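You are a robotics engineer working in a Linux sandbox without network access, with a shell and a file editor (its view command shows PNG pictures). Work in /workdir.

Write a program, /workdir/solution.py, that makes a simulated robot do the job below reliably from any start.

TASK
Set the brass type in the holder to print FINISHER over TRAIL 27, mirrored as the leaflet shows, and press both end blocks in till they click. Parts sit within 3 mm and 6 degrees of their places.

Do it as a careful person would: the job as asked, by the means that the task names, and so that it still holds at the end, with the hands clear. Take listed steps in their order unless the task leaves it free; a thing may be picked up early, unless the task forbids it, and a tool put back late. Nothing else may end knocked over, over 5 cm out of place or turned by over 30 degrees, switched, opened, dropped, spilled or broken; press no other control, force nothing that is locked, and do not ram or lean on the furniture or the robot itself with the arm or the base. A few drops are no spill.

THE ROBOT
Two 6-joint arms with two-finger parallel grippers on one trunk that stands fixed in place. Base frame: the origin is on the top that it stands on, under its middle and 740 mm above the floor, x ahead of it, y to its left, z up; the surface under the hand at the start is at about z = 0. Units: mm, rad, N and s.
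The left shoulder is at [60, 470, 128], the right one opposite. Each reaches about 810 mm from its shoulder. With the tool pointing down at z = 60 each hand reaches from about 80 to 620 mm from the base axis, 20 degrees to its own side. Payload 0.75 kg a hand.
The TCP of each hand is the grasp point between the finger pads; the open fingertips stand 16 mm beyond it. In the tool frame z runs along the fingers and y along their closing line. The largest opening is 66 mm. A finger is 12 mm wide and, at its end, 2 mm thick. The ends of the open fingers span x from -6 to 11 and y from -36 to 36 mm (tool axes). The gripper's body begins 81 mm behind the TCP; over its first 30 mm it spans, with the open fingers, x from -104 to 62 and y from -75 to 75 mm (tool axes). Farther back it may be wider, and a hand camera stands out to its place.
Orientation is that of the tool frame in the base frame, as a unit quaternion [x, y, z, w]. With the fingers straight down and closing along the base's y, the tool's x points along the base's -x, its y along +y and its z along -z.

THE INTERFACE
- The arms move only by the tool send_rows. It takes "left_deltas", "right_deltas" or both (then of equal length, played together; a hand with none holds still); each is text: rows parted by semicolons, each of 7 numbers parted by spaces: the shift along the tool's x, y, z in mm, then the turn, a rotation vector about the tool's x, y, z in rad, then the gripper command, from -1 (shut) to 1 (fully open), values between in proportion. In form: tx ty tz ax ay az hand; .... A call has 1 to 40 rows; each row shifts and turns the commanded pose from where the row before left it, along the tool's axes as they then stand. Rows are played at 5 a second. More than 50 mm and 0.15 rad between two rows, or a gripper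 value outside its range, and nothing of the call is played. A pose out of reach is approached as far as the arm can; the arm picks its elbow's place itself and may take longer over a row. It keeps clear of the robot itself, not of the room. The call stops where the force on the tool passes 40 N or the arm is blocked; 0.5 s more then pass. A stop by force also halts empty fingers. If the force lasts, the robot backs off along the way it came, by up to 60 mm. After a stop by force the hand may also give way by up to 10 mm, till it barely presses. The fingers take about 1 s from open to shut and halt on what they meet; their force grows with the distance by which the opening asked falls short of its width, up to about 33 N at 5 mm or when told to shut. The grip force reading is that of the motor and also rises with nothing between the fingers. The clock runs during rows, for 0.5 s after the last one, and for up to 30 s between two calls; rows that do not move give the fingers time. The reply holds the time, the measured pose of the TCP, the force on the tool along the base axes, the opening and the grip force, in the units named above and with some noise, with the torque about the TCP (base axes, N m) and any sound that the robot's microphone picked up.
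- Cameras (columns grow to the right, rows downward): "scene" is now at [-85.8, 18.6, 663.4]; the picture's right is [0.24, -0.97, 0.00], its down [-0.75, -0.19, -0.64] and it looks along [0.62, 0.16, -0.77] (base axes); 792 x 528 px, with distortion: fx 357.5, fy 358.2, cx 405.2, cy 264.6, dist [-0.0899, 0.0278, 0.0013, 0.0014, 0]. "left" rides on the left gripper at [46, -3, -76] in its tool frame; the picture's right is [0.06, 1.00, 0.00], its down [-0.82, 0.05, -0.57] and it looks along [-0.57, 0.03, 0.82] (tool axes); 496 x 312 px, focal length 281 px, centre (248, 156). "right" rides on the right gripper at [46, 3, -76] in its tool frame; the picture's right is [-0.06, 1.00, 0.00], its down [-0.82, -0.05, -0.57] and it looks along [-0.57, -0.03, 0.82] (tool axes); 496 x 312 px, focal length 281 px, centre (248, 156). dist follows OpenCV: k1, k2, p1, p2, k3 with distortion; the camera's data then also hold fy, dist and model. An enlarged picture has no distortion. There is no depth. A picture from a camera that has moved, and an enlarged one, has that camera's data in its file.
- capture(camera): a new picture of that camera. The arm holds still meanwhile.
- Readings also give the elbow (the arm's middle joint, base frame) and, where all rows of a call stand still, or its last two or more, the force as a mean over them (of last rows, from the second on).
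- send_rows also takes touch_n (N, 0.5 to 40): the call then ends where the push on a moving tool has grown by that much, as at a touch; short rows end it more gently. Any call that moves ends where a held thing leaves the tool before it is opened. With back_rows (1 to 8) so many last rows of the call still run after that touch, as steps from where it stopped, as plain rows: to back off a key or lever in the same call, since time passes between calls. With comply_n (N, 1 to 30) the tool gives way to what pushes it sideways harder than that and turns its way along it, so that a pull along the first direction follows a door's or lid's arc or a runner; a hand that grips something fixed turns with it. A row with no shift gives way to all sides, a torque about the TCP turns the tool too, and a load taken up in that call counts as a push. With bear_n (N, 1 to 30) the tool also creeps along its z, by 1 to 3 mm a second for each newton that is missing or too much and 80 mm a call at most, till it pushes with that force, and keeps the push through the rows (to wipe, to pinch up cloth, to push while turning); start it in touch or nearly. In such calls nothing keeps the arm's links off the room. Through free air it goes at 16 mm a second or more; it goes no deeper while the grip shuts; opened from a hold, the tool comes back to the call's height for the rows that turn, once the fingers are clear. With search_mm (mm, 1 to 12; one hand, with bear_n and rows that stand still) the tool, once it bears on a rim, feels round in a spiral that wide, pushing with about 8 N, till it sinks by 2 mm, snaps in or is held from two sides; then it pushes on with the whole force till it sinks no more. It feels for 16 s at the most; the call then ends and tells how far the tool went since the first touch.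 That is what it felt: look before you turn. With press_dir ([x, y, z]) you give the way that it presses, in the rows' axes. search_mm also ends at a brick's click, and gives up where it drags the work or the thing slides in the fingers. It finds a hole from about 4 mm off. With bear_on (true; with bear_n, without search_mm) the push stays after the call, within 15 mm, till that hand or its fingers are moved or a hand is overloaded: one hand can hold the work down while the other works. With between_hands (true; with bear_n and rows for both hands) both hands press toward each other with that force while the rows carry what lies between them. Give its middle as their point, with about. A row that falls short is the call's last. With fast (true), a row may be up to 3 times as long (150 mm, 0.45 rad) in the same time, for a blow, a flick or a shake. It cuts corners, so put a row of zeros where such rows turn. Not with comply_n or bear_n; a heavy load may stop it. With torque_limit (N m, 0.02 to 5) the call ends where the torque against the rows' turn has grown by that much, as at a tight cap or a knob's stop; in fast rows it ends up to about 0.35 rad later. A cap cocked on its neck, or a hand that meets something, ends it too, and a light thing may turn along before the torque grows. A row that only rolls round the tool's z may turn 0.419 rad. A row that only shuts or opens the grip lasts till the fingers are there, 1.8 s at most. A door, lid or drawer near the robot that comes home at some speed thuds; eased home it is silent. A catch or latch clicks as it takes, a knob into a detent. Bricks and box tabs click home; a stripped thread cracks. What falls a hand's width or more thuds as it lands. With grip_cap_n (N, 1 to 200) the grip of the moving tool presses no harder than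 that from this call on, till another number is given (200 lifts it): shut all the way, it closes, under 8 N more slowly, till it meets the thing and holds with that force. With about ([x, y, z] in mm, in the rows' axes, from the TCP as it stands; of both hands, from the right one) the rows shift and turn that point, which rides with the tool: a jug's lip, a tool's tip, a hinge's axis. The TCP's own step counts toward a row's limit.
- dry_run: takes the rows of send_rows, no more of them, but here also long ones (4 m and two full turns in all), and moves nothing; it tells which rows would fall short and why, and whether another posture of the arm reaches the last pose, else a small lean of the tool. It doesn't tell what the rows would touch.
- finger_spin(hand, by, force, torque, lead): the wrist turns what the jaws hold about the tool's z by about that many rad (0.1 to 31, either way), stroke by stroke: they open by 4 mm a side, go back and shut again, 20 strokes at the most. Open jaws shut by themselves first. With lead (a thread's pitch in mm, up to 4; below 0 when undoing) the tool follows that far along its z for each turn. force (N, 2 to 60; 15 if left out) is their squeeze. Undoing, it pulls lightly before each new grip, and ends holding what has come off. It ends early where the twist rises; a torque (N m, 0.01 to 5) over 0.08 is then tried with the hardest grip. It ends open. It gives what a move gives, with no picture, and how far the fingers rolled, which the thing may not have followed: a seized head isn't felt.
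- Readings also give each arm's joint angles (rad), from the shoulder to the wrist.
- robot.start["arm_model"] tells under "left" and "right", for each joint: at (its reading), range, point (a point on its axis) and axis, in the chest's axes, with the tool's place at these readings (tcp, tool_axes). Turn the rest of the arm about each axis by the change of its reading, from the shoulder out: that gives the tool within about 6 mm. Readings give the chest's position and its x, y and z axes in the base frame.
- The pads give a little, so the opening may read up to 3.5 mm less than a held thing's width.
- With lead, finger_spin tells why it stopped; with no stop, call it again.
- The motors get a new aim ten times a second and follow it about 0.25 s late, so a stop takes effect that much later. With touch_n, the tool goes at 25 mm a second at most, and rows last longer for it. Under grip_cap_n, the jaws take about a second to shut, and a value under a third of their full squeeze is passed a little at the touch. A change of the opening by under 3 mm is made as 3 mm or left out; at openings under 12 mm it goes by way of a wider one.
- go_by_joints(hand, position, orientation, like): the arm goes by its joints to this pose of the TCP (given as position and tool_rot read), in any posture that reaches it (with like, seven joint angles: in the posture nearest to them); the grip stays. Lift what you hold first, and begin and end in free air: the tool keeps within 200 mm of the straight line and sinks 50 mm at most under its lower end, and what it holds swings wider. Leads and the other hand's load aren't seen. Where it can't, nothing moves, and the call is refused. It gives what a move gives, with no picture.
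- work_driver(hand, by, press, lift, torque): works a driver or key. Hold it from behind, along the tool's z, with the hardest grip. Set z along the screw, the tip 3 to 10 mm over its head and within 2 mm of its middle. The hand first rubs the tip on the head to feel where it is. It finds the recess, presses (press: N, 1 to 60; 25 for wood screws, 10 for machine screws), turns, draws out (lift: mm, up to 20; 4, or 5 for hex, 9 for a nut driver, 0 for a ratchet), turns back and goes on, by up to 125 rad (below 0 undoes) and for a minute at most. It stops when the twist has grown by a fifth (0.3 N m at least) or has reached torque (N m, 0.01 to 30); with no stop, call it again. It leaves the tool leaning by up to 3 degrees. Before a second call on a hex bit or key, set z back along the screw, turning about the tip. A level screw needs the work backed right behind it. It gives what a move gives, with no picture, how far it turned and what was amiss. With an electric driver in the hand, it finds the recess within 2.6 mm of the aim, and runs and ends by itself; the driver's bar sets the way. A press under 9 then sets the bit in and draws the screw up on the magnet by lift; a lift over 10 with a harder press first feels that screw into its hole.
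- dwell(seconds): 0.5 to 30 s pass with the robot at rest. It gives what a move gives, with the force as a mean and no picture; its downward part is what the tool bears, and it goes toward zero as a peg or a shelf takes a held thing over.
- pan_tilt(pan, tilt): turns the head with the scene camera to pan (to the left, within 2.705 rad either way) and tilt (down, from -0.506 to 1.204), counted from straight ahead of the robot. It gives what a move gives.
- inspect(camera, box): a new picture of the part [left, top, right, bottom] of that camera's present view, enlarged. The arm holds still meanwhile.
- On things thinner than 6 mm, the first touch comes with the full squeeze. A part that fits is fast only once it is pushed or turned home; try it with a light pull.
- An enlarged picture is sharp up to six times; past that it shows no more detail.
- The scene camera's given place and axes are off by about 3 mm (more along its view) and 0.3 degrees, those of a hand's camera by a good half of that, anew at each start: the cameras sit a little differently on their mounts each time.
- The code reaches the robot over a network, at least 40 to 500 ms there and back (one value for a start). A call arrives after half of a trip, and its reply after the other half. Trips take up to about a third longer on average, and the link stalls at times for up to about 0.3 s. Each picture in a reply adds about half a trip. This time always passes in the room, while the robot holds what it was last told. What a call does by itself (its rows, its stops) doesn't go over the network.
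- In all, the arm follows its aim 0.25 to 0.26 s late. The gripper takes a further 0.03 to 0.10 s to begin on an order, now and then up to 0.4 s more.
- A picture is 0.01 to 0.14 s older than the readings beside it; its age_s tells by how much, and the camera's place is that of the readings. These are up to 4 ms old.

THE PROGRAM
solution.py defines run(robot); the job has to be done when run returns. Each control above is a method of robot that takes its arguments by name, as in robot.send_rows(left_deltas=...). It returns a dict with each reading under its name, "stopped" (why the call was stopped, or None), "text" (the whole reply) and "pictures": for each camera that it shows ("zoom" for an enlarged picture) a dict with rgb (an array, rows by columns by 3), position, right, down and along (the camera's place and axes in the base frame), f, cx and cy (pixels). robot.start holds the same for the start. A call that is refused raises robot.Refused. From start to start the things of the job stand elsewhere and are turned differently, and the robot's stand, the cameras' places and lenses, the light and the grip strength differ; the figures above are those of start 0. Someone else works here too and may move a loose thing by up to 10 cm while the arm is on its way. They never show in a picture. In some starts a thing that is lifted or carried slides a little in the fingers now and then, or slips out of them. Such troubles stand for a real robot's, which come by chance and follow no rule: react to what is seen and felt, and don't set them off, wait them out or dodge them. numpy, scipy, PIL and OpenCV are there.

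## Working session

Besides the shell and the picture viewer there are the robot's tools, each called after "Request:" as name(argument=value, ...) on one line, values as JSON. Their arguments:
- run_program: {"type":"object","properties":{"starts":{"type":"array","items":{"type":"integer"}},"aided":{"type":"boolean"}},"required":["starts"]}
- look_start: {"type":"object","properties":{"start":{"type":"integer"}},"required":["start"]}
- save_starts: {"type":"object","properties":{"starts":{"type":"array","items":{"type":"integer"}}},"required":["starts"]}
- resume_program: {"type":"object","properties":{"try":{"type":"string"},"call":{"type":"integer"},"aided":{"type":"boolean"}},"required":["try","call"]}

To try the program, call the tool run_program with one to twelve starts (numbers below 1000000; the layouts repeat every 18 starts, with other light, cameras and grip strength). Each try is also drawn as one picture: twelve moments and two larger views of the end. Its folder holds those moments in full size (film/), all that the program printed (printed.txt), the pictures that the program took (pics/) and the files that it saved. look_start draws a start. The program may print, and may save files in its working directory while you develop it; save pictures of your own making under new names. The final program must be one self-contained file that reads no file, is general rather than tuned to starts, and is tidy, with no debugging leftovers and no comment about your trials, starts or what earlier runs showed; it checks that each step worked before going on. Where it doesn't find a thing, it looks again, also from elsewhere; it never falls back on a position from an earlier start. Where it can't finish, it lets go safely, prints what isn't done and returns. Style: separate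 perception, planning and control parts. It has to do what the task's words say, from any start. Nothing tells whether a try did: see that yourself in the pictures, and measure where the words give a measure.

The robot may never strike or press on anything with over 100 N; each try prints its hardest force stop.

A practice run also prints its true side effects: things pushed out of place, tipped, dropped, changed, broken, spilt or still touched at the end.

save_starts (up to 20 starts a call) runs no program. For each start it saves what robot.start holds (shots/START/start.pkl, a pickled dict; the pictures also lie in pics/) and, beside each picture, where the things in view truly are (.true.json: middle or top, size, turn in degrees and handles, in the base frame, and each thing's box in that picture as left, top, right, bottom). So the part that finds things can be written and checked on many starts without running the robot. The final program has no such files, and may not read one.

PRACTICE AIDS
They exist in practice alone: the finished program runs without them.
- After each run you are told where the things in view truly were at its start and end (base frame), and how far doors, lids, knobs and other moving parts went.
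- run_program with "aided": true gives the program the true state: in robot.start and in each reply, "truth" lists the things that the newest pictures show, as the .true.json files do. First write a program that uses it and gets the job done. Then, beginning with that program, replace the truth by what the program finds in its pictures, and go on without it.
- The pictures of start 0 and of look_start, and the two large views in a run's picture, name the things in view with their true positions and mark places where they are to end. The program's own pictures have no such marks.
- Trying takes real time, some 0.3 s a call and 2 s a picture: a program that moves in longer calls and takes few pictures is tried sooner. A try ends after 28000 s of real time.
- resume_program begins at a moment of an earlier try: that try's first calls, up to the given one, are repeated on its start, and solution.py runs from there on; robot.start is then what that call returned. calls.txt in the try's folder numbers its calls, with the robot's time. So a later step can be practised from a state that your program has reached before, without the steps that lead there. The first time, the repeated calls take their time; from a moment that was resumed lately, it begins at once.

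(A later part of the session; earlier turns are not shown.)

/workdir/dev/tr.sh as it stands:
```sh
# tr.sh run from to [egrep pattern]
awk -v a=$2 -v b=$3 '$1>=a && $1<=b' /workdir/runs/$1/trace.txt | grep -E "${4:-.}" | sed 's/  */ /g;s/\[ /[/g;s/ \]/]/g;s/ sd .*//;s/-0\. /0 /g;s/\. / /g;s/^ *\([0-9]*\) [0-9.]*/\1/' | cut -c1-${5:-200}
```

Request:
run_program(starts=[0,5,9,10])

```text
start 0: the program ran to its end; ended at 932 s after 620 calls; force stops 0; side effects: none; picture: runs/017_start0/film.png
truly, at the start (base frame, mm): letter f type middle [255.0, -38.0, 18.0], turned -72.0 degrees; letter i type middle [406.0, 462.0, 18.0], turned -92.0 degrees; letter n type middle [354.0, 419.0, 18.0], turned -92.0 degrees; letter i type middle [221.0, -96.0, 18.0], turned -72.0 degrees; letter s type middle [316.0, -65.0, 18.0], turned -72.0 degrees; letter h type middle [454.0, 415.0, 18.0], turned -92.0 degrees; letter e type middle [283.0, -123.0, 18.0], turned -72.0 degrees; letter r type middle [402.0, 372.0, 18.0], turned -92.0 degrees; letter t type middle [353.0, 374.0, 18.0], turned -92.0 degrees; letter r type middle [302.0, -22.0, 18.0], turned -72.0 degrees; letter a type middle [456.0, 460.0, 18.0], turned -92.0 degrees; letter i type middle [235.0, -139.0, 18.0], turned -72.0 degrees; letter l type middle [404.0, 417.0, 18.0], turned -92.0 degrees; blank space type middle [269.0, -80.0, 17.0], turned -72.0 degrees; figure two type middle [452.0, 370.0, 18.0], turned -92.0 degrees; figure seven type middle [207.0, -53.0, 18.0], turned -72.0 degrees
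truly, at the end (base frame, mm): letter f type middle [357.0, 107.0, 34.0], turned -90.0 degrees; letter i type middle [357.0, 152.0, 34.0], turned -90.0 degrees; letter n type middle [357.0, 137.0, 34.0], turned -90.0 degrees; letter i type middle [357.0, 122.0, 34.0], turned -90.0 degrees; letter s type middle [357.0, 167.0, 34.0], turned -90.0 degrees; letter h type middle [357.0, 182.0, 34.0], turned -90.0 degrees; letter e type middle [357.0, 197.0, 34.0], turned -90.0 degrees; letter r type middle [357.0, 212.0, 34.0], turned -90.0 degrees; letter t type middle [303.0, 107.0, 34.0], turned -90.0 degrees; letter r type middle [303.0, 122.0, 34.0], turned -90.0 degrees; letter a type middle [303.0, 137.0, 34.0], turned -90.0 degrees; letter i type middle [303.0, 152.0, 34.0], turned -90.0 degrees; letter l type middle [303.0, 167.0, 34.0], turned -90.0 degrees; blank space type middle [303.0, 182.0, 33.0], turned -90.0 degrees; figure two type middle [303.0, 197.0, 34.0], turned -90.0 degrees; figure seven type middle [303.0, 212.0, 34.0], turned -90.0 degrees
Setback: the left arm was stopped in row 6 (left hand): the held thing left the tool.
Setback: the left arm was stopped in row 6 (left hand): the held thing left the tool.
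Both lines are set and both end blocks have clicked.

start 5: the program ran to its end; ended at 1214 s after 786 calls; force stops 0; side effects: none; picture: runs/017_start5/film.png
truly, at the start (base frame, mm): letter f type middle [182.0, -102.0, 18.0], turned -108.0 degrees; letter i type middle [338.0, 368.0, 18.0], turned -80.0 degrees; letter n type middle [296.0, 315.0, 18.0], turned -80.0 degrees; letter i type middle [120.0, -129.0, 18.0], turned -108.0 degrees; letter s type middle [215.0, -160.0, 18.0], turned -108.0 degrees; letter h type middle [394.0, 332.0, 18.0], turned -80.0 degrees; letter e type middle [154.0, -188.0, 18.0], turned -108.0 degrees; letter r type middle [353.0, 279.0, 18.0], turned -80.0 degrees; letter t type middle [303.0, 271.0, 18.0], turned -80.0 degrees; letter r type middle [229.0, -117.0, 18.0], turned -108.0 degrees; letter a type middle [387.0, 376.0, 18.0], turned -80.0 degrees; letter i type middle [106.0, -172.0, 18.0], turned -108.0 degrees; letter l type middle [345.0, 324.0, 18.0], turned -80.0 degrees; blank space type middle [168.0, -145.0, 17.0], turned -108.0 degrees; figure two type middle [402.0, 288.0, 18.0], turned -80.0 degrees; figure seven type middle [134.0, -87.0, 18.0], turned -108.0 degrees
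truly, at the end (base frame, mm): letter f type middle [307.0, 7.0, 34.0], turned -90.0 degrees; letter i type middle [253.0, 52.0, 34.0], turned -90.0 degrees; letter n type middle [307.0, 37.0, 34.0], turned -90.0 degrees; letter i type middle [307.0, 22.0, 34.0], turned -90.0 degrees; letter s type middle [307.0, 67.0, 34.0], turned -90.0 degrees; letter h type middle [307.0, 82.0, 34.0], turned -90.0 degrees; letter e type middle [307.0, 98.0, 34.0], turned -90.0 degrees; letter r type middle [307.0, 113.0, 34.0], turned -90.0 degrees; letter t type middle [253.0, 7.0, 34.0], turned -90.0 degrees; letter r type middle [253.0, 22.0, 34.0], turned -90.0 degrees; letter a type middle [253.0, 37.0, 34.0], turned -90.0 degrees; letter i type middle [307.0, 52.0, 34.0], turned 90.0 degrees; letter l type middle [253.0, 67.0, 34.0], turned -90.0 degrees; blank space type middle [253.0, 82.0, 33.0], turned -90.0 degrees; figure two type middle [253.0, 97.0, 34.0], turned -90.0 degrees; figure seven type middle [253.0, 112.0, 34.0], turned -90.0 degrees
Setback: the left arm was stopped in row 9 (left hand): the held thing left the tool.
Setback: the left arm was stopped in row 7 (left hand): the held thing left the tool.
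Setback: the fingers did not get round an end block.
Both lines are set and both end blocks have clicked.

start 9: the program did not end by itself; ended at 3850 s after 1868 calls; force stops 7, the hardest at 49 N; side effects: none; picture: runs/017_start9/film.png
truly, at the start (base frame, mm): letter f type middle [281.0, -44.0, 18.0], turned -72.0 degrees; letter i type middle [379.0, 467.0, 18.0], turned -91.0 degrees; letter n type middle [328.0, 423.0, 18.0], turned -91.0 degrees; letter i type middle [248.0, -102.0, 18.0], turned -72.0 degrees; letter s type middle [343.0, -71.0, 18.0], turned -72.0 degrees; letter h type middle [428.0, 421.0, 18.0], turned -91.0 degrees; letter e type middle [309.0, -130.0, 18.0], turned -72.0 degrees; letter r type middle [377.0, 377.0, 18.0], turned -91.0 degrees; letter t type middle [327.0, 378.0, 18.0], turned -91.0 degrees; letter r type middle [329.0, -29.0, 18.0], turned -72.0 degrees; letter a type middle [429.0, 466.0, 18.0], turned -91.0 degrees; letter i type middle [262.0, -145.0, 18.0], turned -72.0 degrees; letter l type middle [378.0, 422.0, 18.0], turned -91.0 degrees; blank space type middle [295.0, -87.0, 17.0], turned -72.0 degrees; figure two type middle [427.0, 376.0, 18.0], turned -91.0 degrees; figure seven type middle [234.0, -60.0, 18.0], turned -72.0 degrees
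truly, at the end (base frame, mm): letter f type middle [407.0, 107.0, 34.0], turned -90.0 degrees; letter i type middle [161.0, 219.0, 10.0], turned -90.0 degrees; letter n type middle [263.0, 58.0, 12.0], turned -90.0 degrees; letter i type middle [407.0, 122.0, 34.0], turned -90.0 degrees; letter s type middle [223.0, 178.0, 12.0], turned -90.0 degrees; letter h type middle [483.0, 299.0, 12.0], turned -90.0 degrees; letter e type middle [283.0, 178.0, 12.0], turned -90.0 degrees; letter r type middle [483.0, 238.0, 12.0], turned -90.0 degrees; letter t type middle [353.0, 107.0, 34.0], turned -90.0 degrees; letter r type middle [353.0, 122.0, 34.0], turned -90.0 degrees; letter a type middle [353.0, 137.0, 34.0], turned -90.0 degrees; letter i type middle [353.0, 152.0, 34.0], turned -90.0 degrees; letter l type middle [353.0, 167.0, 34.0], turned -90.0 degrees; blank space type middle [353.0, 182.0, 33.0], turned -90.0 degrees; figure two type middle [353.0, 197.0, 34.0], turned -90.0 degrees; figure seven type middle [204.0, 144.0, 12.0], turned -91.0 degrees
Setback: the left arm was stopped in row 7 (left hand): the held thing left the tool.
Setback: the left arm was stopped in row 7 (left hand): the held thing left the tool.
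Setback: the left arm was stopped in row 7 (left hand): the held thing left the tool.
Setback: the left arm was stopped in row 11 (left hand): the held thing left the tool.
Setback: the left arm was stopped in row 6 (left hand): the force on the tool passed its limit at 42 N (the readings are from after the stop).
Setback: the left arm was stopped in row 9 (left hand): the held thing left the tool.
Not done: "INISHER" of the line "FINISHER" is not set; the end block of the line "FINISHER" is not clicked in; "7" of the line "TRAIL 27" is not set; the end block of the line "TRAIL 27" is not clicked in.

start 10: the program ran to its end; ended at 1239 s after 658 calls; force stops 0; side effects: none; picture: runs/017_start10/film.png
truly, at the start (base frame, mm): letter f type middle [229.0, -81.0, 18.0], turned -119.0 degrees; letter i type middle [358.0, 306.0, 18.0], turned -115.0 degrees; letter n type middle [294.0, 287.0, 18.0], turned -115.0 degrees; letter i type middle [163.0, -96.0, 18.0], turned -119.0 degrees; letter s type middle [251.0, -145.0, 18.0], turned -119.0 degrees; letter h type middle [385.0, 244.0, 18.0], turned -115.0 degrees; letter e type middle [185.0, -160.0, 18.0], turned -119.0 degrees; letter r type middle [320.0, 225.0, 18.0], turned -115.0 degrees; letter t type middle [275.0, 246.0, 18.0], turned -115.0 degrees; letter r type middle [273.0, -105.0, 18.0], turned -119.0 degrees; letter a type middle [404.0, 285.0, 18.0], turned -115.0 degrees; letter i type middle [142.0, -136.0, 18.0], turned -119.0 degrees; letter l type middle [339.0, 266.0, 18.0], turned -115.0 degrees; blank space type middle [207.0, -120.0, 17.0], turned -119.0 degrees; figure two type middle [365.0, 204.0, 18.0], turned -115.0 degrees; figure seven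 type middle [185.0, -57.0, 18.0], turned -119.0 degrees
truly, at the end (base frame, mm): letter f type middle [307.0, 7.0, 34.0], turned -90.0 degrees; letter i type middle [253.0, 52.0, 34.0], turned -90.0 degrees; letter n type middle [307.0, 37.0, 34.0], turned -90.0 degrees; letter i type middle [307.0, 22.0, 34.0], turned -90.0 degrees; letter s type middle [307.0, 67.0, 34.0], turned -90.0 degrees; letter h type middle [307.0, 82.0, 34.0], turned -90.0 degrees; letter e type middle [307.0, 97.0, 34.0], turned -90.0 degrees; letter r type middle [307.0, 113.0, 34.0], turned -90.0 degrees; letter t type middle [253.0, 7.0, 34.0], turned -90.0 degrees; letter r type middle [253.0, 22.0, 34.0], turned -90.0 degrees; letter a type middle [253.0, 37.0, 34.0], turned -90.0 degrees; letter i type middle [307.0, 52.0, 34.0], turned -90.0 degrees; letter l type middle [253.0, 67.0, 34.0], turned -90.0 degrees; blank space type middle [253.0, 82.0, 33.0], turned -90.0 degrees; figure two type middle [253.0, 97.0, 34.0], turned -90.0 degrees; figure seven type middle [253.0, 113.0, 34.0], turned -90.0 degrees
Setback: the right arm was stopped in row 6 (right hand): the held thing left the tool.
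Setback: the right arm was stopped in row 6 (right hand): the held thing left the tool.
Setback: the E is not where it was.
Setback: an end block is not where it was.
Both lines are set and both end blocks have clicked.
```

```bash
cd /workdir && cat src/2_vision.py src/3_models.py src/5b_fallen.py
```

```text
# ======================================================================================
# Perception: pictures and the fitting of edge models
# ======================================================================================
# An edge model is an array with one row for each sample: its point, the edge's direction,
# the outward direction, a tone (RGB weights whose sum falls outward) and its slack in mm.

POINT, ALONG, OUTWARD, TONE, SLACK = slice(0, 3), slice(3, 6), slice(6, 9), slice(9, 12), 12
BRIGHT, DARK, ANY_CHANGE = (0.4, 0.6, 0.0), (-0.2, -0.6, -0.2), (0.0, 0.0, 0.0)
REDDISH, BLUISH, BRASSY, UNRED = (1.0, -1.0, 0.0), (-0.5, -0.7, 0.6), (0.6, 0.35, -1.15), (-1.0, 0.0, 0.5)


class View:
    """An undistorted picture with its camera's pose and a mask of what cannot be seen."""

    def __init__(self, picture):
        self.rgb = cv2.GaussianBlur(np.asarray(picture["rgb"], np.float32), (0, 0), 0.7)
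        self.focal = float(picture["f"])
        self.centre = np.array([picture["cx"], picture["cy"]]) - 0.5
        axes = np.stack([picture["right"], picture["down"], picture["along"]], 1)
        self.pose = self.given_pose = make_pose(picture["position"], turn_of(axes))
        self.gain = np.ones(3)
        self.size = np.array(self.rgb.shape[1::-1])
        self.hidden = np.zeros(self.rgb.shape[:2], np.uint8)

    @property
    def eye(self):
        return self.pose[:3, 3]

    def depth(self, points):
        return np.maximum((np.asarray(points) - self.eye) @ self.pose[:3, 2], 1.0)

    def project(self, points):
        across = (np.asarray(points) - self.eye) @ self.pose[:3, :2]
        return self.centre + self.focal * across / self.depth(points)[..., None]

    def on_level(self, pixels, height):
        """Where the rays through these pixels meet a level plane."""
        rays = (np.asarray(pixels) - self.centre) / self.focal @ self.pose[:3, :2].T + self.pose[:3, 2]
        return self.eye + rays * (height - self.eye[2]) / np.minimum(rays[..., 2:], -1e-3)

    def colours(self, pixels):
        """The colours at a two-dimensional array of pixels."""
        return cv2.remap(self.rgb, np.float32(pixels), None, cv2.INTER_LINEAR, borderMode=cv2.BORDER_REPLICATE)

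    def tint(self, gain):
        """Scales the colour channels; what was overexposed stays white."""
        self.gain = gain
        self.rgb = np.float32(np.where(self.rgb > 252, self.rgb, np.minimum(self.rgb * gain, 255)))

    def shows(self, pixels):
        inside = np.all((pixels > 2) & (pixels < self.size - 3), -1)
        index = np.clip(np.rint(pixels), 0, self.size - 1).astype(int)
        return inside & (self.hidden[index[..., 1], index[..., 0]] == 0)

    def paint(self, mask, points, margin=0):
        """Marks the outline of these points in a mask, widened by a margin in pixels."""
        if self.depth(points).max() <= 1:
            return
        pixels = np.int32(np.clip(np.rint(self.project(points)), -20000, 20000))
        polygon = cv2.convexHull(pixels)
        cv2.fillPoly(mask, [polygon], 1)
        if margin:
            cv2.polylines(mask, [polygon], True, 1, 2 * int(np.ceil(margin)) + 1)

    def plane_pixels(self, pose, half_x, half_y, per_mm):
        """The pixels that show a patch of a pose's xy plane, as rows along y and columns along x."""
        x, y = (np.arange(-round(half * per_mm), round(half * per_mm) + 1) / per_mm for half in (half_x, half_y))
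        x, y = np.meshgrid(x, y)
        return self.project(apply(pose, np.stack([x, y, 0 * x], -1)))


def take_view(robot, camera):
    height, width = np.shape(robot.start["pictures"][camera]["rgb"])[:2]
    return View(robot.inspect(camera=camera, box=[0, 0, width, height])["pictures"]["zoom"])


def take_close_view(robot, camera, wide, point, zoom):
    """An enlarged view of a point, with the corrections of the whole view that was taken from the same place."""
    half = wide.size / zoom / 2
    middle = np.clip(wide.project(point), half, wide.size - half)
    box = [int(edge) for edge in np.r_[middle - half, middle + half]]
    view = View(robot.inspect(camera=camera, box=box)["pictures"]["zoom"])
    view.pose = wide.pose @ inverse(wide.given_pose) @ view.given_pose
    view.tint(wide.gain)
    return view


def edge_rows(start, end, outward, tone, spacing, slack):
    count = max(1, round(norm(end - start) / spacing))
    points = start + np.outer((np.arange(count) + 0.75) / (count + 0.5), end - start)
    return np.hstack([points, np.tile(np.r_[unit(end - start), outward, tone, slack], (count, 1))])


def loop_edges(pose, loop, height, tone, spacing, slack=0.1):
    """The edges of an anticlockwise loop that lies flat at a height in a pose's frame."""
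    points = apply(pose, np.c_[loop, np.full(len(loop), height)])
    return np.vstack([edge_rows(a, b, unit(np.cross(b - a, pose[:3, 2])), tone, spacing, slack)
                      for a, b in zip(points, np.roll(points, -1, 0))])


def outline_edges(eye, corners, tone, spacing, slack=0.15, radius=0.0):
    """The outline, seen from eye, of the convex body round these corners, rounded off outward by radius."""
    middle = corners.mean(0)
    rays = corners - eye
    first, second = np.triu_indices(len(corners), 1)
    normals = unit(np.cross(rays[first], rays[second]))
    normals *= -np.sign(normals @ (middle - eye))[:, None]
    outermost = ((normals @ rays.T).max(1) < 1e-6) & (norm(normals) > 0.5)
    return np.vstack([edge_rows(corners[i] + radius * n, corners[j] + radius * n, n, tone, spacing, slack)
                      for i, j, n in zip(first[outermost], second[outermost], normals[outermost])])


def moved(edges, pose):
    result = edges.copy()
    result[:, POINT] = apply(pose, edges[:, POINT])
    for part in (ALONG, OUTWARD):
        result[:, part] = edges[:, part] @ pose[:3, :3].T
    return result


def rectangle(half_x, half_y):
    return np.array([(-half_x, -half_y), (half_x, -half_y), (half_x, half_y), (-half_x, half_y)])


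def edge_pixels(view, edges):
    """The pixel of each sample and the outward normal there."""
    pixels = view.project(edges[:, POINT])
    along = view.project(edges[:, POINT] + 0.1 * edges[:, ALONG]) - pixels
    outward = view.project(edges[:, POINT] + 0.1 * edges[:, OUTWARD]) - pixels
    normals = unit(along[:, ::-1] * (1, -1))
    return pixels, normals * np.sign((normals * outward).sum(1))[:, None]


def tone_fall(edges, inner, outer):
    tones = edges[:, None, TONE]
    return np.where(tones.any(-1), ((inner - outer) * tones).sum(-1), norm(inner - outer))


def edge_contrast(view, edges, pixels, normals, gap):
    """How much the tone falls, as a share of the brightness, across pixels (samples by trials)."""
    inner, outer = (view.colours(pixels + side * gap * normals[:, None]) for side in (-1, 1))
    return tone_fall(edges, inner, outer) / (np.maximum(inner, outer).max(-1) + 15) * view.shows(pixels)


def match_edges(view, edges, reach):
    """Seeks each visible sample's edge within reach (mm). Gives samples, normals, matched pixels, found."""
    pixels, normals = edge_pixels(view, edges)
    seen = view.shows(pixels)
    edges, pixels, normals = edges[seen], pixels[seen], normals[seen]
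    if not len(edges):
        return edges, normals, pixels, np.zeros(0, bool)
    limit = np.clip(reach * view.focal / view.depth(edges[:, POINT]), 2.0, 60.0)
    steps = np.arange(-np.ceil(limit.max()) - 2, np.ceil(limit.max()) + 3)
    line = pixels[:, None] + steps[:, None] * normals[:, None]
    colours = view.colours(line)
    fall = tone_fall(edges, colours[:, :-2], colours[:, 2:])
    before, here, after = fall[:, :-2], fall[:, 1:-1], fall[:, 2:]
    share = steps[2:-2] / limit[:, None]
    peak = ((here >= before) & (here > after) & (abs(share) <= 1) & view.shows(line[:, 2:-2])
            & (here > 2.0 + 0.03 * colours[:, 2:-2].max(-1)))
    best = np.arange(len(edges)), np.argmax(peak * here * (1 - 0.5 * share ** 2), 1)
    bend = np.minimum(before[best] - 2 * here[best] + after[best], -1e-6)
    offset = steps[2:-2][best[1]] + np.clip(0.5 * (before[best] - after[best]) / bend, -1, 1)
    return edges, normals, pixels + offset[:, None] * normals, peak[best]


@dataclass
class Fit:
    """A fitted pose, its offset from the guess with covariance, and how many samples show and agree."""
    pose: np.ndarray
    offset: np.ndarray
    covariance: np.ndarray
    seen: int
    support: float

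    @property
    def score(self):
        return self.seen * (self.support - 0.4)


def fit_model(view, model, guess, prior, reaches, frame=None, start=None):
    """Moves a model's pose from a guess until its edges meet the picture's.

    model(pose) gives the edges. The prior (six deviations or a covariance) bounds the shift
    and the turn in the axes of frame, which is the guess itself unless given. The search
    begins at the guess, or at start.
    """
    frame = guess if frame is None else frame
    prior = np.diag(np.maximum(prior, 1e-5) ** 2) if np.ndim(prior) == 1 else prior
    stiffness = information = np.linalg.inv(prior)
    offset, agree = np.zeros(6), np.zeros(0, bool)
    if start is not None:
        offset = difference(inverse(frame) @ start @ inverse(guess) @ frame, np.eye(4))

    def motion():
        return frame @ make_pose(offset[:3], offset[3:]) @ inverse(frame)

    for reach in reaches:
        edges, normals, targets, found = match_edges(view, model(motion() @ guess), reach)
        if found.sum() < 6:
            agree = np.zeros(len(edges), bool)
            break
        anchors = apply(inverse(motion()), edges[:, POINT])
        for tolerance in (0.6 * reach, 0.35 * reach, 0.2 * reach, 0.2 * reach):
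            points = apply(motion(), anchors)
            pixels, scale = view.project(points), view.focal / view.depth(points)
            miss = ((targets - pixels) * normals).sum(1) / scale
            noise = np.hypot(0.3 / scale, edges[:, SLACK])
            slant = ((pixels - view.centre) * normals).sum(1) / view.focal
            pull = np.c_[normals, -slant] @ view.pose[:3, :3].T @ frame[:3, :3]
            jacobian = np.hstack([pull, np.cross(apply(inverse(frame), points) - offset[:3], pull)])
            weight = found / (2.5 * noise) ** 2 / (1 + miss ** 2 / (tolerance ** 2 + 4 * noise ** 2)) ** 2
            information = stiffness + jacobian.T @ (weight[:, None] * jacobian)
            offset = offset + np.linalg.solve(information, jacobian.T @ (weight * miss) - stiffness @ offset)
            agree = found & (abs(miss) < 0.2 + 2 * noise)
    return Fit(motion() @ guess, offset, np.linalg.inv(information), len(agree), agree.sum() / max(len(agree), 1))


def search_model(view, model, poses, reach, step):
    """Slides a model over the picture, up to reach (mm), in each pose.

    Gives (score, pose, shift in pixels) for each pose, the best first.
    """
    results = []
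    for pose in poses:
        edges = model(pose)
        pixels, normals = edge_pixels(view, edges)
        scale = view.focal / np.median(view.depth(edges[:, POINT]))
        line = np.arange(-round(reach / step), round(reach / step) + 1) * step * scale
        shifts = grid(line, line)
        contrast = edge_contrast(view, edges, pixels[:, None] + shifts, normals, max(0.8 * step * scale, 1.5))
        scores = np.clip(contrast / 0.2, -0.5, 1).mean(0)
        results.append((scores.max(), pose, shifts[scores.argmax()]))
    return sorted(results, key=lambda result: -result[0])


def slid(view, pose, shift, height):
    """The pose moved on its level so that its point at this height shifts so many pixels."""
    point = pose[:3, 3] + height * UP
    return make_pose(view.on_level(view.project(point) + shift, point[2]) - point) @ pose


# ======================================================================================
# Perception: how each thing looks
# ======================================================================================

LIKENESS = 0.88


def rounded_outline(eye, pose, half, top, radius, tone, spacing, slack):
    core = box_corners(half[0] - radius, half[1] - radius, radius, top - radius)
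    return outline_edges(eye, apply(pose, core), tone, spacing, slack, radius)


def holder_edges(eye, pose):
    plate = rounded_outline(eye, pose, PLATE_HALF, PLATE_TOP, 1.5, DARK, 3, 0.2)
    plate[apply(inverse(pose), plate[:, POINT])[:, 2] < PLATE_TOP / 2, SLACK] = 1.5
    parts = [plate, loop_edges(pose, rectangle(*BED_HALF), BED_TOP, BRIGHT, 3, 0.3),
             loop_edges(pose, rectangle(*LABEL_HALF) + LABEL_MIDDLE, PLATE_TOP, BRIGHT, 2)]
    half = (RAIL_END - CHANNEL_HALF[0]) / 2
    stop = np.vstack([box_corners(half, CHANNEL_HALF[1], RAIL_TOP - 1.4, RAIL_TOP - 1.3),
                      box_corners(half - 1.3, CHANNEL_HALF[1], RAIL_TOP - 0.1, RAIL_TOP)])
    for y in CHANNEL_Y:
        parts.append(outline_edges(eye, apply(pose, stop + (RAIL_END - half, y, 0)), REDDISH, 2, 0.3))
    return np.vstack(parts)


def tray_edges(eye, pose):
    return rounded_outline(eye, pose, TRAY_HALF, TRAY_RIM, 2.0, REDDISH, 6, 0.8)


@functools.lru_cache(None)
def glyph_edges(name):
    return np.vstack([loop_edges(np.eye(4), loop, TYPE_HEIGHT, BRIGHT, 1.5) for loop in GLYPHS[name]])


@functools.lru_cache(None)
def glyph_picture(name, per_mm):
    """The glyph's face as View.plane_pixels(pose, 7, 9, per_mm) shows it."""
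    size = np.array([14 * per_mm + 1, 18 * per_mm + 1])
    fine = np.zeros(8 * size[::-1], np.uint8)
    cv2.fillPoly(fine, [np.int32(np.rint(8 * per_mm * loop + 4 * size - 0.5)) for loop in GLYPHS[name]], 255)
    return cv2.GaussianBlur(cv2.resize(np.float32(fine), size, interpolation=cv2.INTER_AREA), (0, 0), 0.4 * per_mm)


def block_edges(eye, pose):
    top = loop_edges(pose, rectangle(BLOCK_HALF[0] - 0.5, BLOCK_HALF[1]), BLOCK_HEIGHT - 0.3, ANY_CHANGE, 0.7, 0.25)
    facing = top[:, OUTWARD] @ unit(eye - top[0, POINT]) > 0.2
    return np.vstack([outline_edges(eye, apply(pose, BLOCK_SHAPE), BLUISH, 1.0, 0.1), top[facing]])


def piece_edges(eye, name, pose):
    if name == BLOCK:
        return block_edges(eye, pose)
    eye = apply(inverse(pose), eye)
    half = np.array([TYPE_WIDTH, TYPE_DEPTH]) / 2
    body = outline_edges(eye, TYPE_SHAPE, BRASSY, 1.5, 0.3)
    sight = unit(eye - TYPE_SHOULDER * UP)
    if name is None or sight[2] < 0.3:
        return moved(body, pose)
    body = body[body[:, POINT][:, 2] < TYPE_SHOULDER - 0.1]
    face = loop_edges(np.eye(4), rectangle(*half - 0.15), TYPE_SHOULDER, UNRED, 1.2, 0.15)
    if name == BLANK:
        return moved(np.vstack([body, face]), pose)
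    # A wall of the relief that faces the camera may look like the glyph or like its dark ground.
    glyph = glyph_edges(name).copy()
    wall = np.maximum(glyph[:, OUTWARD] @ sight, 0)
    glyph[wall > 0, 2] = (TYPE_SHOULDER + TYPE_HEIGHT) / 2
    glyph[:, SLACK] += 1.2 * wall
    return moved(np.vstack([body, face[face[:, OUTWARD] @ sight > 0.15], glyph]), pose)


def glyph_likeness(view, name, pose, reach=0):
    """The correlation of the picture with this glyph on a piece within reach of this pose."""
    patch = view.colours(view.plane_pixels(pose @ make_pose(UP * TYPE_HEIGHT), 7 + reach, 9 + reach, 3))[..., 1].copy()
    return float(cv2.matchTemplate(patch, glyph_picture(name, 3), cv2.TM_CCOEFF_NORMED).max())


def fit_resting(view, name, guess, height_doubt=0.0):
    """Fits a piece that may shift and turn on what it rests on."""
    return fit_model(view, lambda pose: piece_edges(view.eye, name, pose), guess,
                     [5, 5, height_doubt, 0, 0, 0.2], (1.6, 1.2, 0.8), make_pose(Piece(name, guess).middle))


def read_glyph(view, foot, reach, names=tuple(GLYPHS)):
    """Reads the upright type that stands within reach of this point. Gives its likeness and the piece."""
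    trials = []
    for yaw in np.arange(0, 360, 10) * DEG:
        pose = level_pose(foot, yaw)
        patch = view.colours(view.plane_pixels(raised(pose, TYPE_HEIGHT), 7 + reach, 9 + reach, 2))[..., 1].copy()
        for name in names:
            _, score, _, at = cv2.minMaxLoc(cv2.matchTemplate(patch, glyph_picture(name, 2), cv2.TM_CCOEFF_NORMED))
            trials.append((score, name, pose @ make_pose((at[0] / 2 - reach, at[1] / 2 - reach, 0))))
    trials.sort(key=lambda trial: -trial[0])
    pieces = [Piece(name, fit_resting(view, name, pose).pose) for _, name, pose in trials[:8]]
    return max(((glyph_likeness(view, piece.name, piece.pose), piece) for piece in pieces), key=lambda pair: pair[0])


def confirm(view, piece, reach=3.0, height_doubt=0.0):
    """The piece as this view shows it, if it still stands within reach of where it is thought to be."""
    poses = [level_pose(piece.middle, turn * DEG) @ make_pose(-piece.middle) @ piece.pose for turn in (-6, 0, 6)]
    _, pose, shift = search_model(view, lambda pose: piece_edges(view.eye, piece.name, pose), poses, reach, 0.8)[0]
    fit = fit_resting(view, piece.name, slid(view, pose, shift, 18), height_doubt)
    there = fit.support > 0.6 and fit.seen > 20
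    if piece.name in GLYPHS:
        there = glyph_likeness(view, piece.name, fit.pose) > (0.7 if there else LIKENESS)
    return Piece(piece.name, fit.pose) if there else None


def confirm_in_line(view, piece):
    """Like confirm, for a piece whose sides are hidden by the rails and by its neighbours."""
    if piece.name not in GLYPHS:
        top = view.plane_pixels(piece.pose @ make_pose(UP * piece.size), *piece.size[:2] / 2 - 1.5, 1)
        red, _, blue = np.moveaxis(view.colours(top), -1, 0)
        if np.mean(red < (0.8 * blue if piece.name == BLOCK else 0.6 * np.median(view.rgb[..., 1]))) > 0.9:
            return piece
    return confirm(view, piece)


def finger_outline(side, opening):
    """A finger's outline as its hand's camera sees it, in the frame of the fingertips."""
    return np.array([(15.9, 24.7, -53.0), (4.92, 1.93, 0), (4.92, 0, 0), (-4.92, 0, 0), (-31.5, 7.35, -75.0)]) \
        * (1, side, 1) + (0, side * opening / 2, 0)


def finger_edges(pose, opening):
    parts = []
    for side in (-1, 1):
        points = apply(pose, finger_outline(side, opening))
        inward = -side * pose[:3, 1]
        parts += [edge_rows(points[1], points[1] + 0.65 * (points[0] - points[1]), pose[:3, 0], DARK, 1.5, 0.1),
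                  edge_rows(points[2], points[3], inward, DARK, 1.3, 0.1),
                  edge_rows(points[3], points[4], inward, DARK, 2.0, 0.1)]
    return np.vstack(parts)


def hide_fingers(view, tips, opening):
    for side in (-1, 1):
        root = np.array([(-5, 45, -75.0), (22, 45, -66.0), (23.5, 5, -62.0)]) * (1, side, 1) + (0, side * opening / 2, 0)
        outline = finger_outline(side, opening)
        view.paint(view.hidden, apply(tips, outline), 0.008 * view.focal)
        view.paint(view.hidden, apply(tips, np.vstack([root, outline[-1]])), 0.008 * view.focal)


# ======================================================================================
# Perception: a piece that lies anyhow, from several views
# ======================================================================================


@functools.lru_cache(None)
def body_samples(name):
    """Samples on a body's edges, about its middle: their points, directions and both faces' normals."""
    corners = BLOCK_SHAPE[:12] if name == BLOCK else box_corners(TYPE_WIDTH / 2, TYPE_DEPTH / 2, 0.5, TYPE_SHOULDER)
    hull = ConvexHull(corners - UP * Piece(name, None).size / 2)
    rows = []
    for first, second in itertools.combinations(range(len(hull.simplices)), 2):
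        ends = hull.points[np.intersect1d(hull.simplices[first], hull.simplices[second])]
        normals = hull.equations[[first, second], :3]
        if len(ends) == 2 and normals[0] @ normals[1] < 0.95:
            points = edge_rows(*ends, UP, DARK, 3.5, 0)[:, POINT]
            rows += [(point, unit(ends[1] - ends[0]), *normals) for point in points]
    return np.swapaxes(rows, 0, 1)


class Evidence:
    """What one view tells of a body near a point: its edges, and how well each pixel's colour suits it."""

    def __init__(self, view, table, name, point):
        self.view, self.name = view, name
        self.scale = view.focal / view.depth(point)
        self.free = free = unexplained(view, table, view.hidden == 0, 0)
        down, right = np.gradient(np.log(self.blurred(view.rgb, 0.15) + 12) * self.scale, axis=(0, 1))
        edges = np.dstack([(down ** 2 - right ** 2).sum(-1), -2 * (down * right).sum(-1)])
        self.edges = edges * (free / (norm(edges) + 0.06))[..., None]
        red, _, blue = np.moveaxis(view.rgb + 3, -1, 0)
        suits = (0.8 - red / blue) / 0.3 if name == BLOCK else (0.52 - blue / red) / 0.2
        self.colour = self.blurred(np.clip(suits, -1, 1) * free, 1.0)
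        self.field = None

    def blurred(self, picture, width):
        return cv2.GaussianBlur(np.float32(picture), (0, 0), width * self.scale)

    def focus(self, blur):
        self.field = self.blurred(self.edges, blur) * np.float32(np.hypot(1, 2.2 * blur))

    def score(self, turns, places):
        """How well the body matches in each of these poses of its middle."""
        points, directions, first, second = body_samples(self.name)
        axes = self.view.pose[:3, :3]
        turns, places = np.swapaxes(turns, 1, 2) @ axes, ((places - self.view.eye) @ axes)[:, None]
        rays, directions = points @ turns + places, directions @ turns

        def lookup(picture, rays):
            pixels = self.view.centre + self.view.focal * rays[..., :2] / rays[..., 2:]
            return cv2.remap(picture, np.float32(pixels), None, cv2.INTER_LINEAR)

        visible = np.minimum((first @ turns * rays).sum(-1), (second @ turns * rays).sum(-1)) < 0
        x, y = np.moveaxis(directions[..., :2] - rays[..., :2] * directions[..., 2:] / rays[..., 2:], -1, 0)
        length = np.hypot(x, y) + 1e-6
        match = (lookup(self.field, rays) * np.stack([x * x - y * y, 2 * x * y], -1)).sum(-1) / length
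        fill = lookup(self.colour, 0.75 * rays + 0.25 * places).mean(1)
        return (match * visible).sum(1) / (length * visible).sum(1) + 0.35 * fill

    def colour_at(self, places):
        pixels = np.float32(self.view.project(places))[None]
        return cv2.remap(self.blurred(self.colour, 5), pixels, None, cv2.INTER_LINEAR)[0]

    def gleam(self, middle, normal):
        """How evenly brassy one side of a piece of type is; nothing if it does not show."""
        shares = grid(*[np.linspace(-0.8, 0.8, 12) if abs(part) < 0.5 else [part] for part in normal])
        points = apply(middle, shares * Piece(None, None).size / 2)
        pixels = self.view.project(points)
        pixels = np.int32(pixels[self.view.shows(pixels)])
        pixels = pixels[self.free[pixels[:, 1], pixels[:, 0]]]
        if len(pixels) < len(points) / 3 or unit(self.view.eye - points.mean(0)) @ middle[:3, :3] @ normal < 0.25:
            return []
        colours = self.view.colours(pixels[None])[0]
        dullest = np.percentile(colours @ (1, 0, -1), 15) / np.median(self.view.rgb[..., 1])
        return [dullest - 0.5 * np.log(colours[:, 1] + 5).std()]


def fit_body(evidence, places):
    """Searches all attitudes for a body about these places. Gives its score and the pose of its middle."""
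    random = np.random.default_rng(0)

    def score(turns, places):
        return np.mean([part.score(turns, places) for part in evidence], 0)

    turns = Rotation.random(15000, random).as_matrix()
    places = random.choice(places, len(turns)) + random.normal(size=(len(turns), 3))
    for blur, kept, rounds in ((2.0, 100, 12), (1.0, 48, 8), (0.5, 24, 12)):
        for part in evidence:
            part.focus(blur)
        best = np.argsort(-score(turns, places))[:kept]
        turns, places = turns[best], places[best]
        for spread in blur * np.geomspace(1, 0.25, rounds):
            steps = random.normal(size=(16 * kept, 6)) * spread
            steps[:kept] = 0
            turns = Rotation.from_rotvec(steps[:, 3:] / 12).as_matrix() @ np.tile(turns, (16, 1, 1))
            places = np.tile(places, (16, 1)) + 0.7 * steps[:, :3]
            scores = score(turns, places)
            best = scores.reshape(16, kept).argmax(0) * kept + np.arange(kept)
            best = best[np.argsort(-scores[best])]
            turns, places, top = turns[best], places[best], scores[best[0]]
        # The body is nearly a cube, so each of its quarter turns is tried as well.
        pose = make_pose(places[0], turn_of(turns[0]))
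        turns = (turns[:4, None] @ QUARTER_TURNS[:, :3, :3]).reshape(-1, 3, 3)
        places = np.repeat(places[:4], len(QUARTER_TURNS), 0)
    return top, pose


def face_upward(evidence, middle):
    """The pose of a piece of type's middle, turned so that its z leaves the dark face.

    Where all the sides that show are brassy, the face is one that does not show.
    """
    def gleam(turn):
        gleams = sum((part.gleam(middle, turn[:3, 2]) for part in evidence), [])
        return (np.mean(gleams) if gleams else 0.08) + 0.12 * abs(turn[1, 2])

    return middle @ min(QUARTER_TURNS[QUARTER_TURNS[:, 0, 0] == 1], key=gleam)


def confirm_fallen(view, table, piece, reach):
    """Like confirm, for a piece in any attitude."""
    others = replace(table, loose=[other for other in table.loose if other is not piece])
    evidence = Evidence(view, others, piece.name, piece.middle)
    evidence.focus(0.8)
    steps = np.arange(-reach, reach + 0.1, 0.5)
    shifts = grid(steps, steps, [0.0])
    scores = evidence.score(np.tile(piece.pose[:3, :3], (len(shifts), 1, 1)), piece.middle + shifts)
    return Piece(piece.name, make_pose(shifts[scores.argmax()]) @ piece.pose) if scores.max() > 0.5 else None


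def read_face(views, pose):
    """The piece of type that stands face up in this pose or in its half turn."""
    def likeness(piece):
        return np.mean([glyph_likeness(view, piece.name, piece.pose, 1) for view in views])

    piece = max((Piece(name, either) for name in GLYPHS for either in (pose, pose @ HALF_TURN)), key=likeness)
    return piece if likeness(piece) > 0.6 else Piece(BLANK, pose)


def find_fallen(views, table, name, point):
    """The end block, or piece of type, that lies near a point in any attitude; None if there is none."""
    evidence = [Evidence(view, table, name, point) for view in views]
    places = point + grid(*[np.arange(-24, 25, 3.0)] * 3)
    places = places[places[:, 2] > 6]
    votes = np.mean([part.colour_at(places) for part in evidence], 0) - 0.005 * norm(places - point)
    score, middle = fit_body(evidence, places[votes > votes.max() - 0.3])
    if score < 0.65 or any(norm(middle[:3, 3] - other.middle) < 11 for other in table.pieces):
        return None
    piece = Piece(name, None)
    piece.pose = (middle if name == BLOCK else face_upward(evidence, middle)) @ make_pose(-UP * piece.size / 2)
    foot = piece.pose[:3, 3]
    if piece.pose[2, 2] > np.cos(5 * DEG) and abs(foot[2] - table.ground(foot)) < 3:
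        piece.pose = at_height(level_pose(foot, yaw_of(piece.pose)), table.ground(foot))
    return facing_like(read_face(views, piece.pose) if piece.upright and name is None else piece, table.holder)
```

```bash
cd /workdir && ls runs | tail -8; ls runs/017_start9; tail -c 600 runs/017_start9/printed.txt; tail -3 runs/017_start9/calls.txt | cut -c1-200; tail -5 runs/017_start9/trace.txt | cut -c1-250; sh dev/tr.sh 017_start9 0 9999 'TAKE|FALLEN|PLAN|SETBACK' 130
```

```text
014_start2
014_start3
014_start4
014_start9
017_start0
017_start10
017_start5
017_start9
calls.txt
data.pkl
fallen1015.pkl
fallen1027.pkl
fallen1043.pkl
fallen1114.pkl
fallen1127.pkl
fallen1143.pkl
fallen1218.pkl
fallen1231.pkl
fallen1247.pkl
fallen1317.pkl
fallen1333.pkl
fallen1404.pkl
fallen1418.pkl
fallen1497.pkl
fallen1533.pkl
fallen1632.pkl
fallen1647.pkl
fallen1714.pkl
fallen1726.pkl
fallen1802.pkl
fallen1820.pkl
fallen242.pkl
fallen256.pkl
fallen298.pkl
fallen30.pkl
fallen333.pkl
fallen367.pkl
fallen410.pkl
fallen476.pkl
fallen727.pkl
fallen739.pkl
fallen755.pkl
fallen826.pkl
fallen842.pkl
fallen913.pkl
fallen926.pkl
fallen942.pkl
film
film.png
pics
printed.txt
replies.pkl
solution.py
trace.txt
 the left arm was stopped in row 7 (left hand): the held thing left the tool.
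Setback: the left arm was stopped in row 11 (left hand): the held thing left the tool.
Setback: the left arm was stopped in row 6 (left hand): the force on the tool passed its limit at 42 N (the readings are from after the stop).
Setback: the left arm was stopped in row 9 (left hand): the held thing left the tool.
Not done: "INISHER" of the line "FINISHER" is not set; the end block of the line "FINISHER" is not clicked in; "7" of the line "TRAIL 27" is not set; the end block of the line "TRAIL 27" is not clicked in.
1866 3845.3 s send_rows
1867 3848.9 s send_rows
1868 3850.0 s go_by_joints
1865 3840.8   glide l [127.  219.5  68. ] miss [ 0.4 -0.5  0.3  0.5  0.  -0. ] F12
1866 3845.3   glide l [225. 400. 200.] miss [-0.   0.5 -1.9  0.  -0.1  0.1] F10
1867 3848.9   glide l [300.  540.1 200. ] miss [-0.1 -0.4 -0.5  0.1  0.3  0.2] F14
1868 3850.0   jump l [-0.6  0.2  0.4  0.   0.2  0.2]
1868 3850.0 cpu 287.65435167500004
30 FALLEN 5 0.98 ('I', [374.3, 468.3, 16.5], [0.0, 0.0, 1.0])
30 TAKE left 'F' [278.3 -42.8 16.5] up [0 0 1.] -> [404.5 109.1 20.] up [0 0 1.] pitch -10/-10 36.0 final
57 TAKE right 'I' [245 -101.2 16.5] up [0 0 1.] -> [180 20 0.] up [0 0 1.] pitch 0/-0 36.0 
76 TAKE left 'I' [179.7 19.4 10.5] up [0 0 1.] -> [404.5 124.1 20.] up [0 0 1.] pitch -0/0 36.0 final
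95 TAKE left 'N' [323.9 424.6 16.5] up [0 0 1.] -> [404.5 139.1 20.] up [0 0 1.] pitch -0/0 36.0 final
114 TAKE left 'I' [374.3 468.3 16.5] up [0 0 1.] -> [404.5 154.1 20.] up [0 0 1.] pitch 0/0 36.0 final
135 TAKE right 'S' [339.6 -69.8 16.5] up [0 0 1.] -> [200 20 0.] up [0 0 1.] pitch 0/-0 36.0 
153 TAKE left 'S' [199.8 18.8 10.5] up [0 0 1.] -> [404.5 169.1 20.] up [0 0 1.] pitch -0/0 36.0 final
172 TAKE left 'H' [423.5 422.1 16.5] up [0 0 1.] -> [404.5 184.1 20.] up [0 0 1.] pitch -0/0 36.0 final
193 TAKE right 'E' [306.2 -128.2 16.5] up [0 0 1.] -> [200 20 0.] up [0 0 1.] pitch 0/-0 36.0 
211 TAKE left 'E' [199.7 19.6 10.5] up [0 0 1.] -> [404.6 199.1 20.] up [0 0 1.] pitch -0/0 36.0 final
218 SETBACK the left arm was stopped in row 7 (left hand): the held thing left the tool
242 FALLEN 5 0.91 ('I', [249.4, -88.6, 16.5], [0.0, 0.0, 1.0])
242 FALLEN 5 0.24 None
256 FALLEN 3 1.04 (None, [171.8, 21.3, 9.9], [-0.0, -1.0, -0.0])
256 TAKE left None [171.8 21.3 9.9] up [0 -1 -0.] -> [169.5 100 10.] up [0 -1 0.] pitch 0/-0 31.0 
298 FALLEN 4 0.97 (None, [180.8, 100.0, 9.1], [-0.0, 1.0, -0.01])
298 TAKE left None [180.8 100 9.1] up [0 1 -0.] -> [203.6 100 3.4] up [0 0.3 0.9] pitch -41/30 31.0 
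307 SETBACK the left arm was stopped in row 7 (left hand): the held thing left the tool
333 FALLEN 4 1.00 (None, [220.7, 97.8, 6.3], [-1.0, -0.0, -0.02])
333 TAKE left None [220.7 97.8 6.3] up [-1 0 -0.] -> [280 49.5 7.5] up [-1 0 -0.] pitch -1/-0 28.0 
341 SETBACK the left arm was stopped in row 7 (left hand): the held thing left the tool
367 FALLEN 4 0.99 (None, [227.3, 98.1, 6.4], [-1.0, 0.0, -0.02])
367 TAKE left None [227.3 98.1 6.4] up [-1 0 -0.] -> [269.5 180 7.5] up [-1 0 0.] pitch 0/-0 37.0 
410 FALLEN 4 1.17 (None, [279.1, 179.8, 5.5], [-1.0, -0.01, -0.0])
410 TAKE left None [279.1 179.8 5.5] up [-1 0 -0.] -> [280 203.6 2.6] up [-0.3 0 0.9] pitch -40/30 36.0 
476 FALLEN 4 1.02 ('E', [280.5, 204.3, 10.5], [0.0, 0.0, 1.0])
476 TAKE left 'E' [280.5 204.3 10.5] up [0 0 1.] -> [404.6 199.1 20.] up [0 0 1.] pitch 0/0 36.0 final
495 TAKE left 'R' [372.8 378.3 16.5] up [0 0 1.] -> [404.6 214.1 20.] up [0 0 1.] pitch 0/0 36.0 final
514 TAKE left 'T' [323 379.7 16.5] up [0 0 1.] -> [350.3 109.1 20.] up [0 0 1.] pitch -0/0 36.0 final
533 TAKE left 'R' [325.6 -27.2 16.5] up [0 0 1.] -> [350.3 124.1 20.] up [0 0 1.] pitch -10/-10 36.0 final
558 TAKE left 'A' [424.4 467.1 16.5] up [0 0 1.] -> [350.3 139.1 20.] up [0 0 1.] pitch -0/0 36.0 final
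579 TAKE right 'I' [249.8 -88.5 16.5] up [0 0 1.] -> [200 20 0.] up [0 0 1.] pitch 0/-0 36.0 
597 TAKE left 'I' [199.8 19.5 10.5] up [0 0 1.] -> [350.3 154.1 20.] up [0 0 1.] pitch -0/0 36.0 final
616 TAKE left 'L' [373.7 423.4 16.5] up [0 0 1.] -> [350.3 169.1 20.] up [0 0 1.] pitch -0/0 36.0 final
637 TAKE right ' ' [292.3 -85.5 16.5] up [0 0 1.] -> [200 20 0.] up [0 0 1.] pitch 0/-0 36.0 
655 TAKE left ' ' [199.8 19 10.5] up [0 0 1.] -> [350.3 184.1 20.] up [0 0 1.] pitch 0/0 36.0 final
674 TAKE left '2' [422.5 377.2 16.5] up [0 0 1.] -> [350.4 199.1 20.] up [0 0 1.] pitch -0/0 36.0 final
693 TAKE left '7' [230.9 -58.5 16.5] up [0 0 1.] -> [350.4 214.1 20.] up [0 0 1.] pitch -10/-10 36.0 final
702 SETBACK the left arm was stopped in row 11 (left hand): the held thing left the tool
727 FALLEN 5 1.10 ('#', [248.0, 123.8, 10.0], [0.0, 0.0, 1.0])
727 FALLEN 5 0.18 None
739 FALLEN 5 0.46 None
755 FALLEN 4 0.96 (None, [272.5, 114.2, 6.0], [1.0, -0.0, -0.0])
755 FALLEN 4 0.19 None
787 TAKE left 'E' [404.9 199.3 30.5] up [0 0 1.] -> [280 180 0.] up [0 0 1.] pitch 0/-0 36.0 
826 FALLEN 5 0.45 None
842 FALLEN 4 0.97 (None, [272.0, 114.5, 6.0], [-1.0, -0.0, -0.01])
842 FALLEN 4 0.20 None
874 TAKE left 'R' [404.9 214.8 30.5] up [0 0 1.] -> [480 240 0.] up [0 0 1.] pitch 0/-0 36.0 
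913 FALLEN 5 0.45 None
926 FALLEN 5 0.38 None
942 FALLEN 4 0.96 (None, [272.0, 114.5, 6.2], [-1.0, -0.0, -0.02])
942 FALLEN 4 0.20 None
974 TAKE left 'N' [405.4 139 30.5] up [0 0 1.] -> [260 60 0.] up [0 0 1.] pitch 0/-0 36.0 
1015 FALLEN 5 0.44 None
1027 FALLEN 5 0.60 None
1043 FALLEN 4 0.96 (None, [271.8, 114.3, 6.3], [1.0, 0.01, -0.01])
1043 FALLEN 4 0.21 None
1075 TAKE left 'H' [405.1 184.4 30.5] up [0 0 1.] -> [480 300 0.] up [0 0 1.] pitch -0/-0 36.0 
1114 FALLEN 5 0.45 None
1127 FALLEN 5 0.52 None
1143 FALLEN 4 0.96 (None, [271.8, 114.3, 6.3], [-1.0, -0.0, -0.01])
1143 FALLEN 4 0.21 None
1175 TAKE left 'S' [405.2 169.5 30.5] up [0 0 1.] -> [220 180 0.] up [0 0 1.] pitch -0/-0 36.0 
1218 FALLEN 5 0.45 None
1231 FALLEN 5 0.76 ('I', [405.1, 153.8, 30.5], [0.0, 0.0, 1.0])
1231 FALLEN 5 0.38 None
1247 FALLEN 4 0.97 (None, [271.8, 114.3, 6.4], [-1.0, -0.0, -0.01])
1247 FALLEN 4 0.21 None
1279 TAKE left 'I' [405.1 153.8 30.5] up [0 0 1.] -> [480 180 0.] up [0 0 1.] pitch 0/-0 36.0 
1317 FALLEN 5 0.45 None
1333 FALLEN 4 0.96 (None, [271.8, 114.3, 6.4], [-1.0, -0.0, -0.02])
1333 FALLEN 4 0.21 None
1363 PLAN True 1.7s
1365 TAKE left None [271.8 114.3 6.4] up [-1 0 -0.] -> [120 210.5 7.5] up [-1 0 0.] pitch 1/-0 36.0 
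1404 FALLEN 5 0.45 None
1418 FALLEN 4 1.09 (None, [120.0, 200.4, 7.7], [-1.0, 0.0, -0.02])
1418 FALLEN 4 0.19 None
1453 TAKE left None [120 200.4 7.7] up [-1 0 -0.] -> [200 143.6 2.6] up [-0.3 0 0.9] pitch 41/-30 36.0 
1497 FALLEN 5 0.45 None
1533 FALLEN 4 0.83 ('7', [201.4, 145.5, 10.5], [0.0, 0.0, 1.0])
1533 FALLEN 4 0.20 None
1549 TAKE left 'I' [478.6 179.7 10.5] up [0 0 1.] -> [404.5 124.1 20.] up [0 0 1.] pitch -0/0 36.0 final
1602 SETBACK the left arm was stopped in row 6 (left hand): the force on the tool passed its limit at 42 N (the readings are from 
1632 FALLEN 4 0.95 ('I', [477.6, 181.3, 10.5], [0.0, 0.0, 1.0])
1632 FALLEN 4 0.25 None
1647 FALLEN 5 0.43 None
1684 TAKE left 'I' [477.6 181.3 10.5] up [0 0 1.] -> [404.5 124.1 20.] up [0 0 1.] pitch 0/0 36.0 final
1695 SETBACK the left arm was stopped in row 9 (left hand): the held thing left the tool
1714 FALLEN 3 0.68 (None, [486.4, 62.8, 5.5], [0.4, 0.85, -0.35])
1714 FALLEN 3 0.29 None
1726 FALLEN 5 0.44 None
1760 PLAN True 1.9s
1762 TAKE left None [486.4 62.8 5.5] up [0.4 0.8 -0.3] -> [187.4 247.4 10.] up [0 1 -0.] pitch -20/-0 23.0 
1802 FALLEN 5 0.44 None
1820 FALLEN 4 0.97 (None, [180.8, 237.6, 12.0], [0.0, -0.01, -1.0])
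1820 FALLEN 4 0.19 None
1850 TAKE left None [180.8 237.6 12.] up [0 0 -1.] -> [150.1 220 16.6] up [0 -0.9 -0.3] pitch 39/-30 31.0 
```

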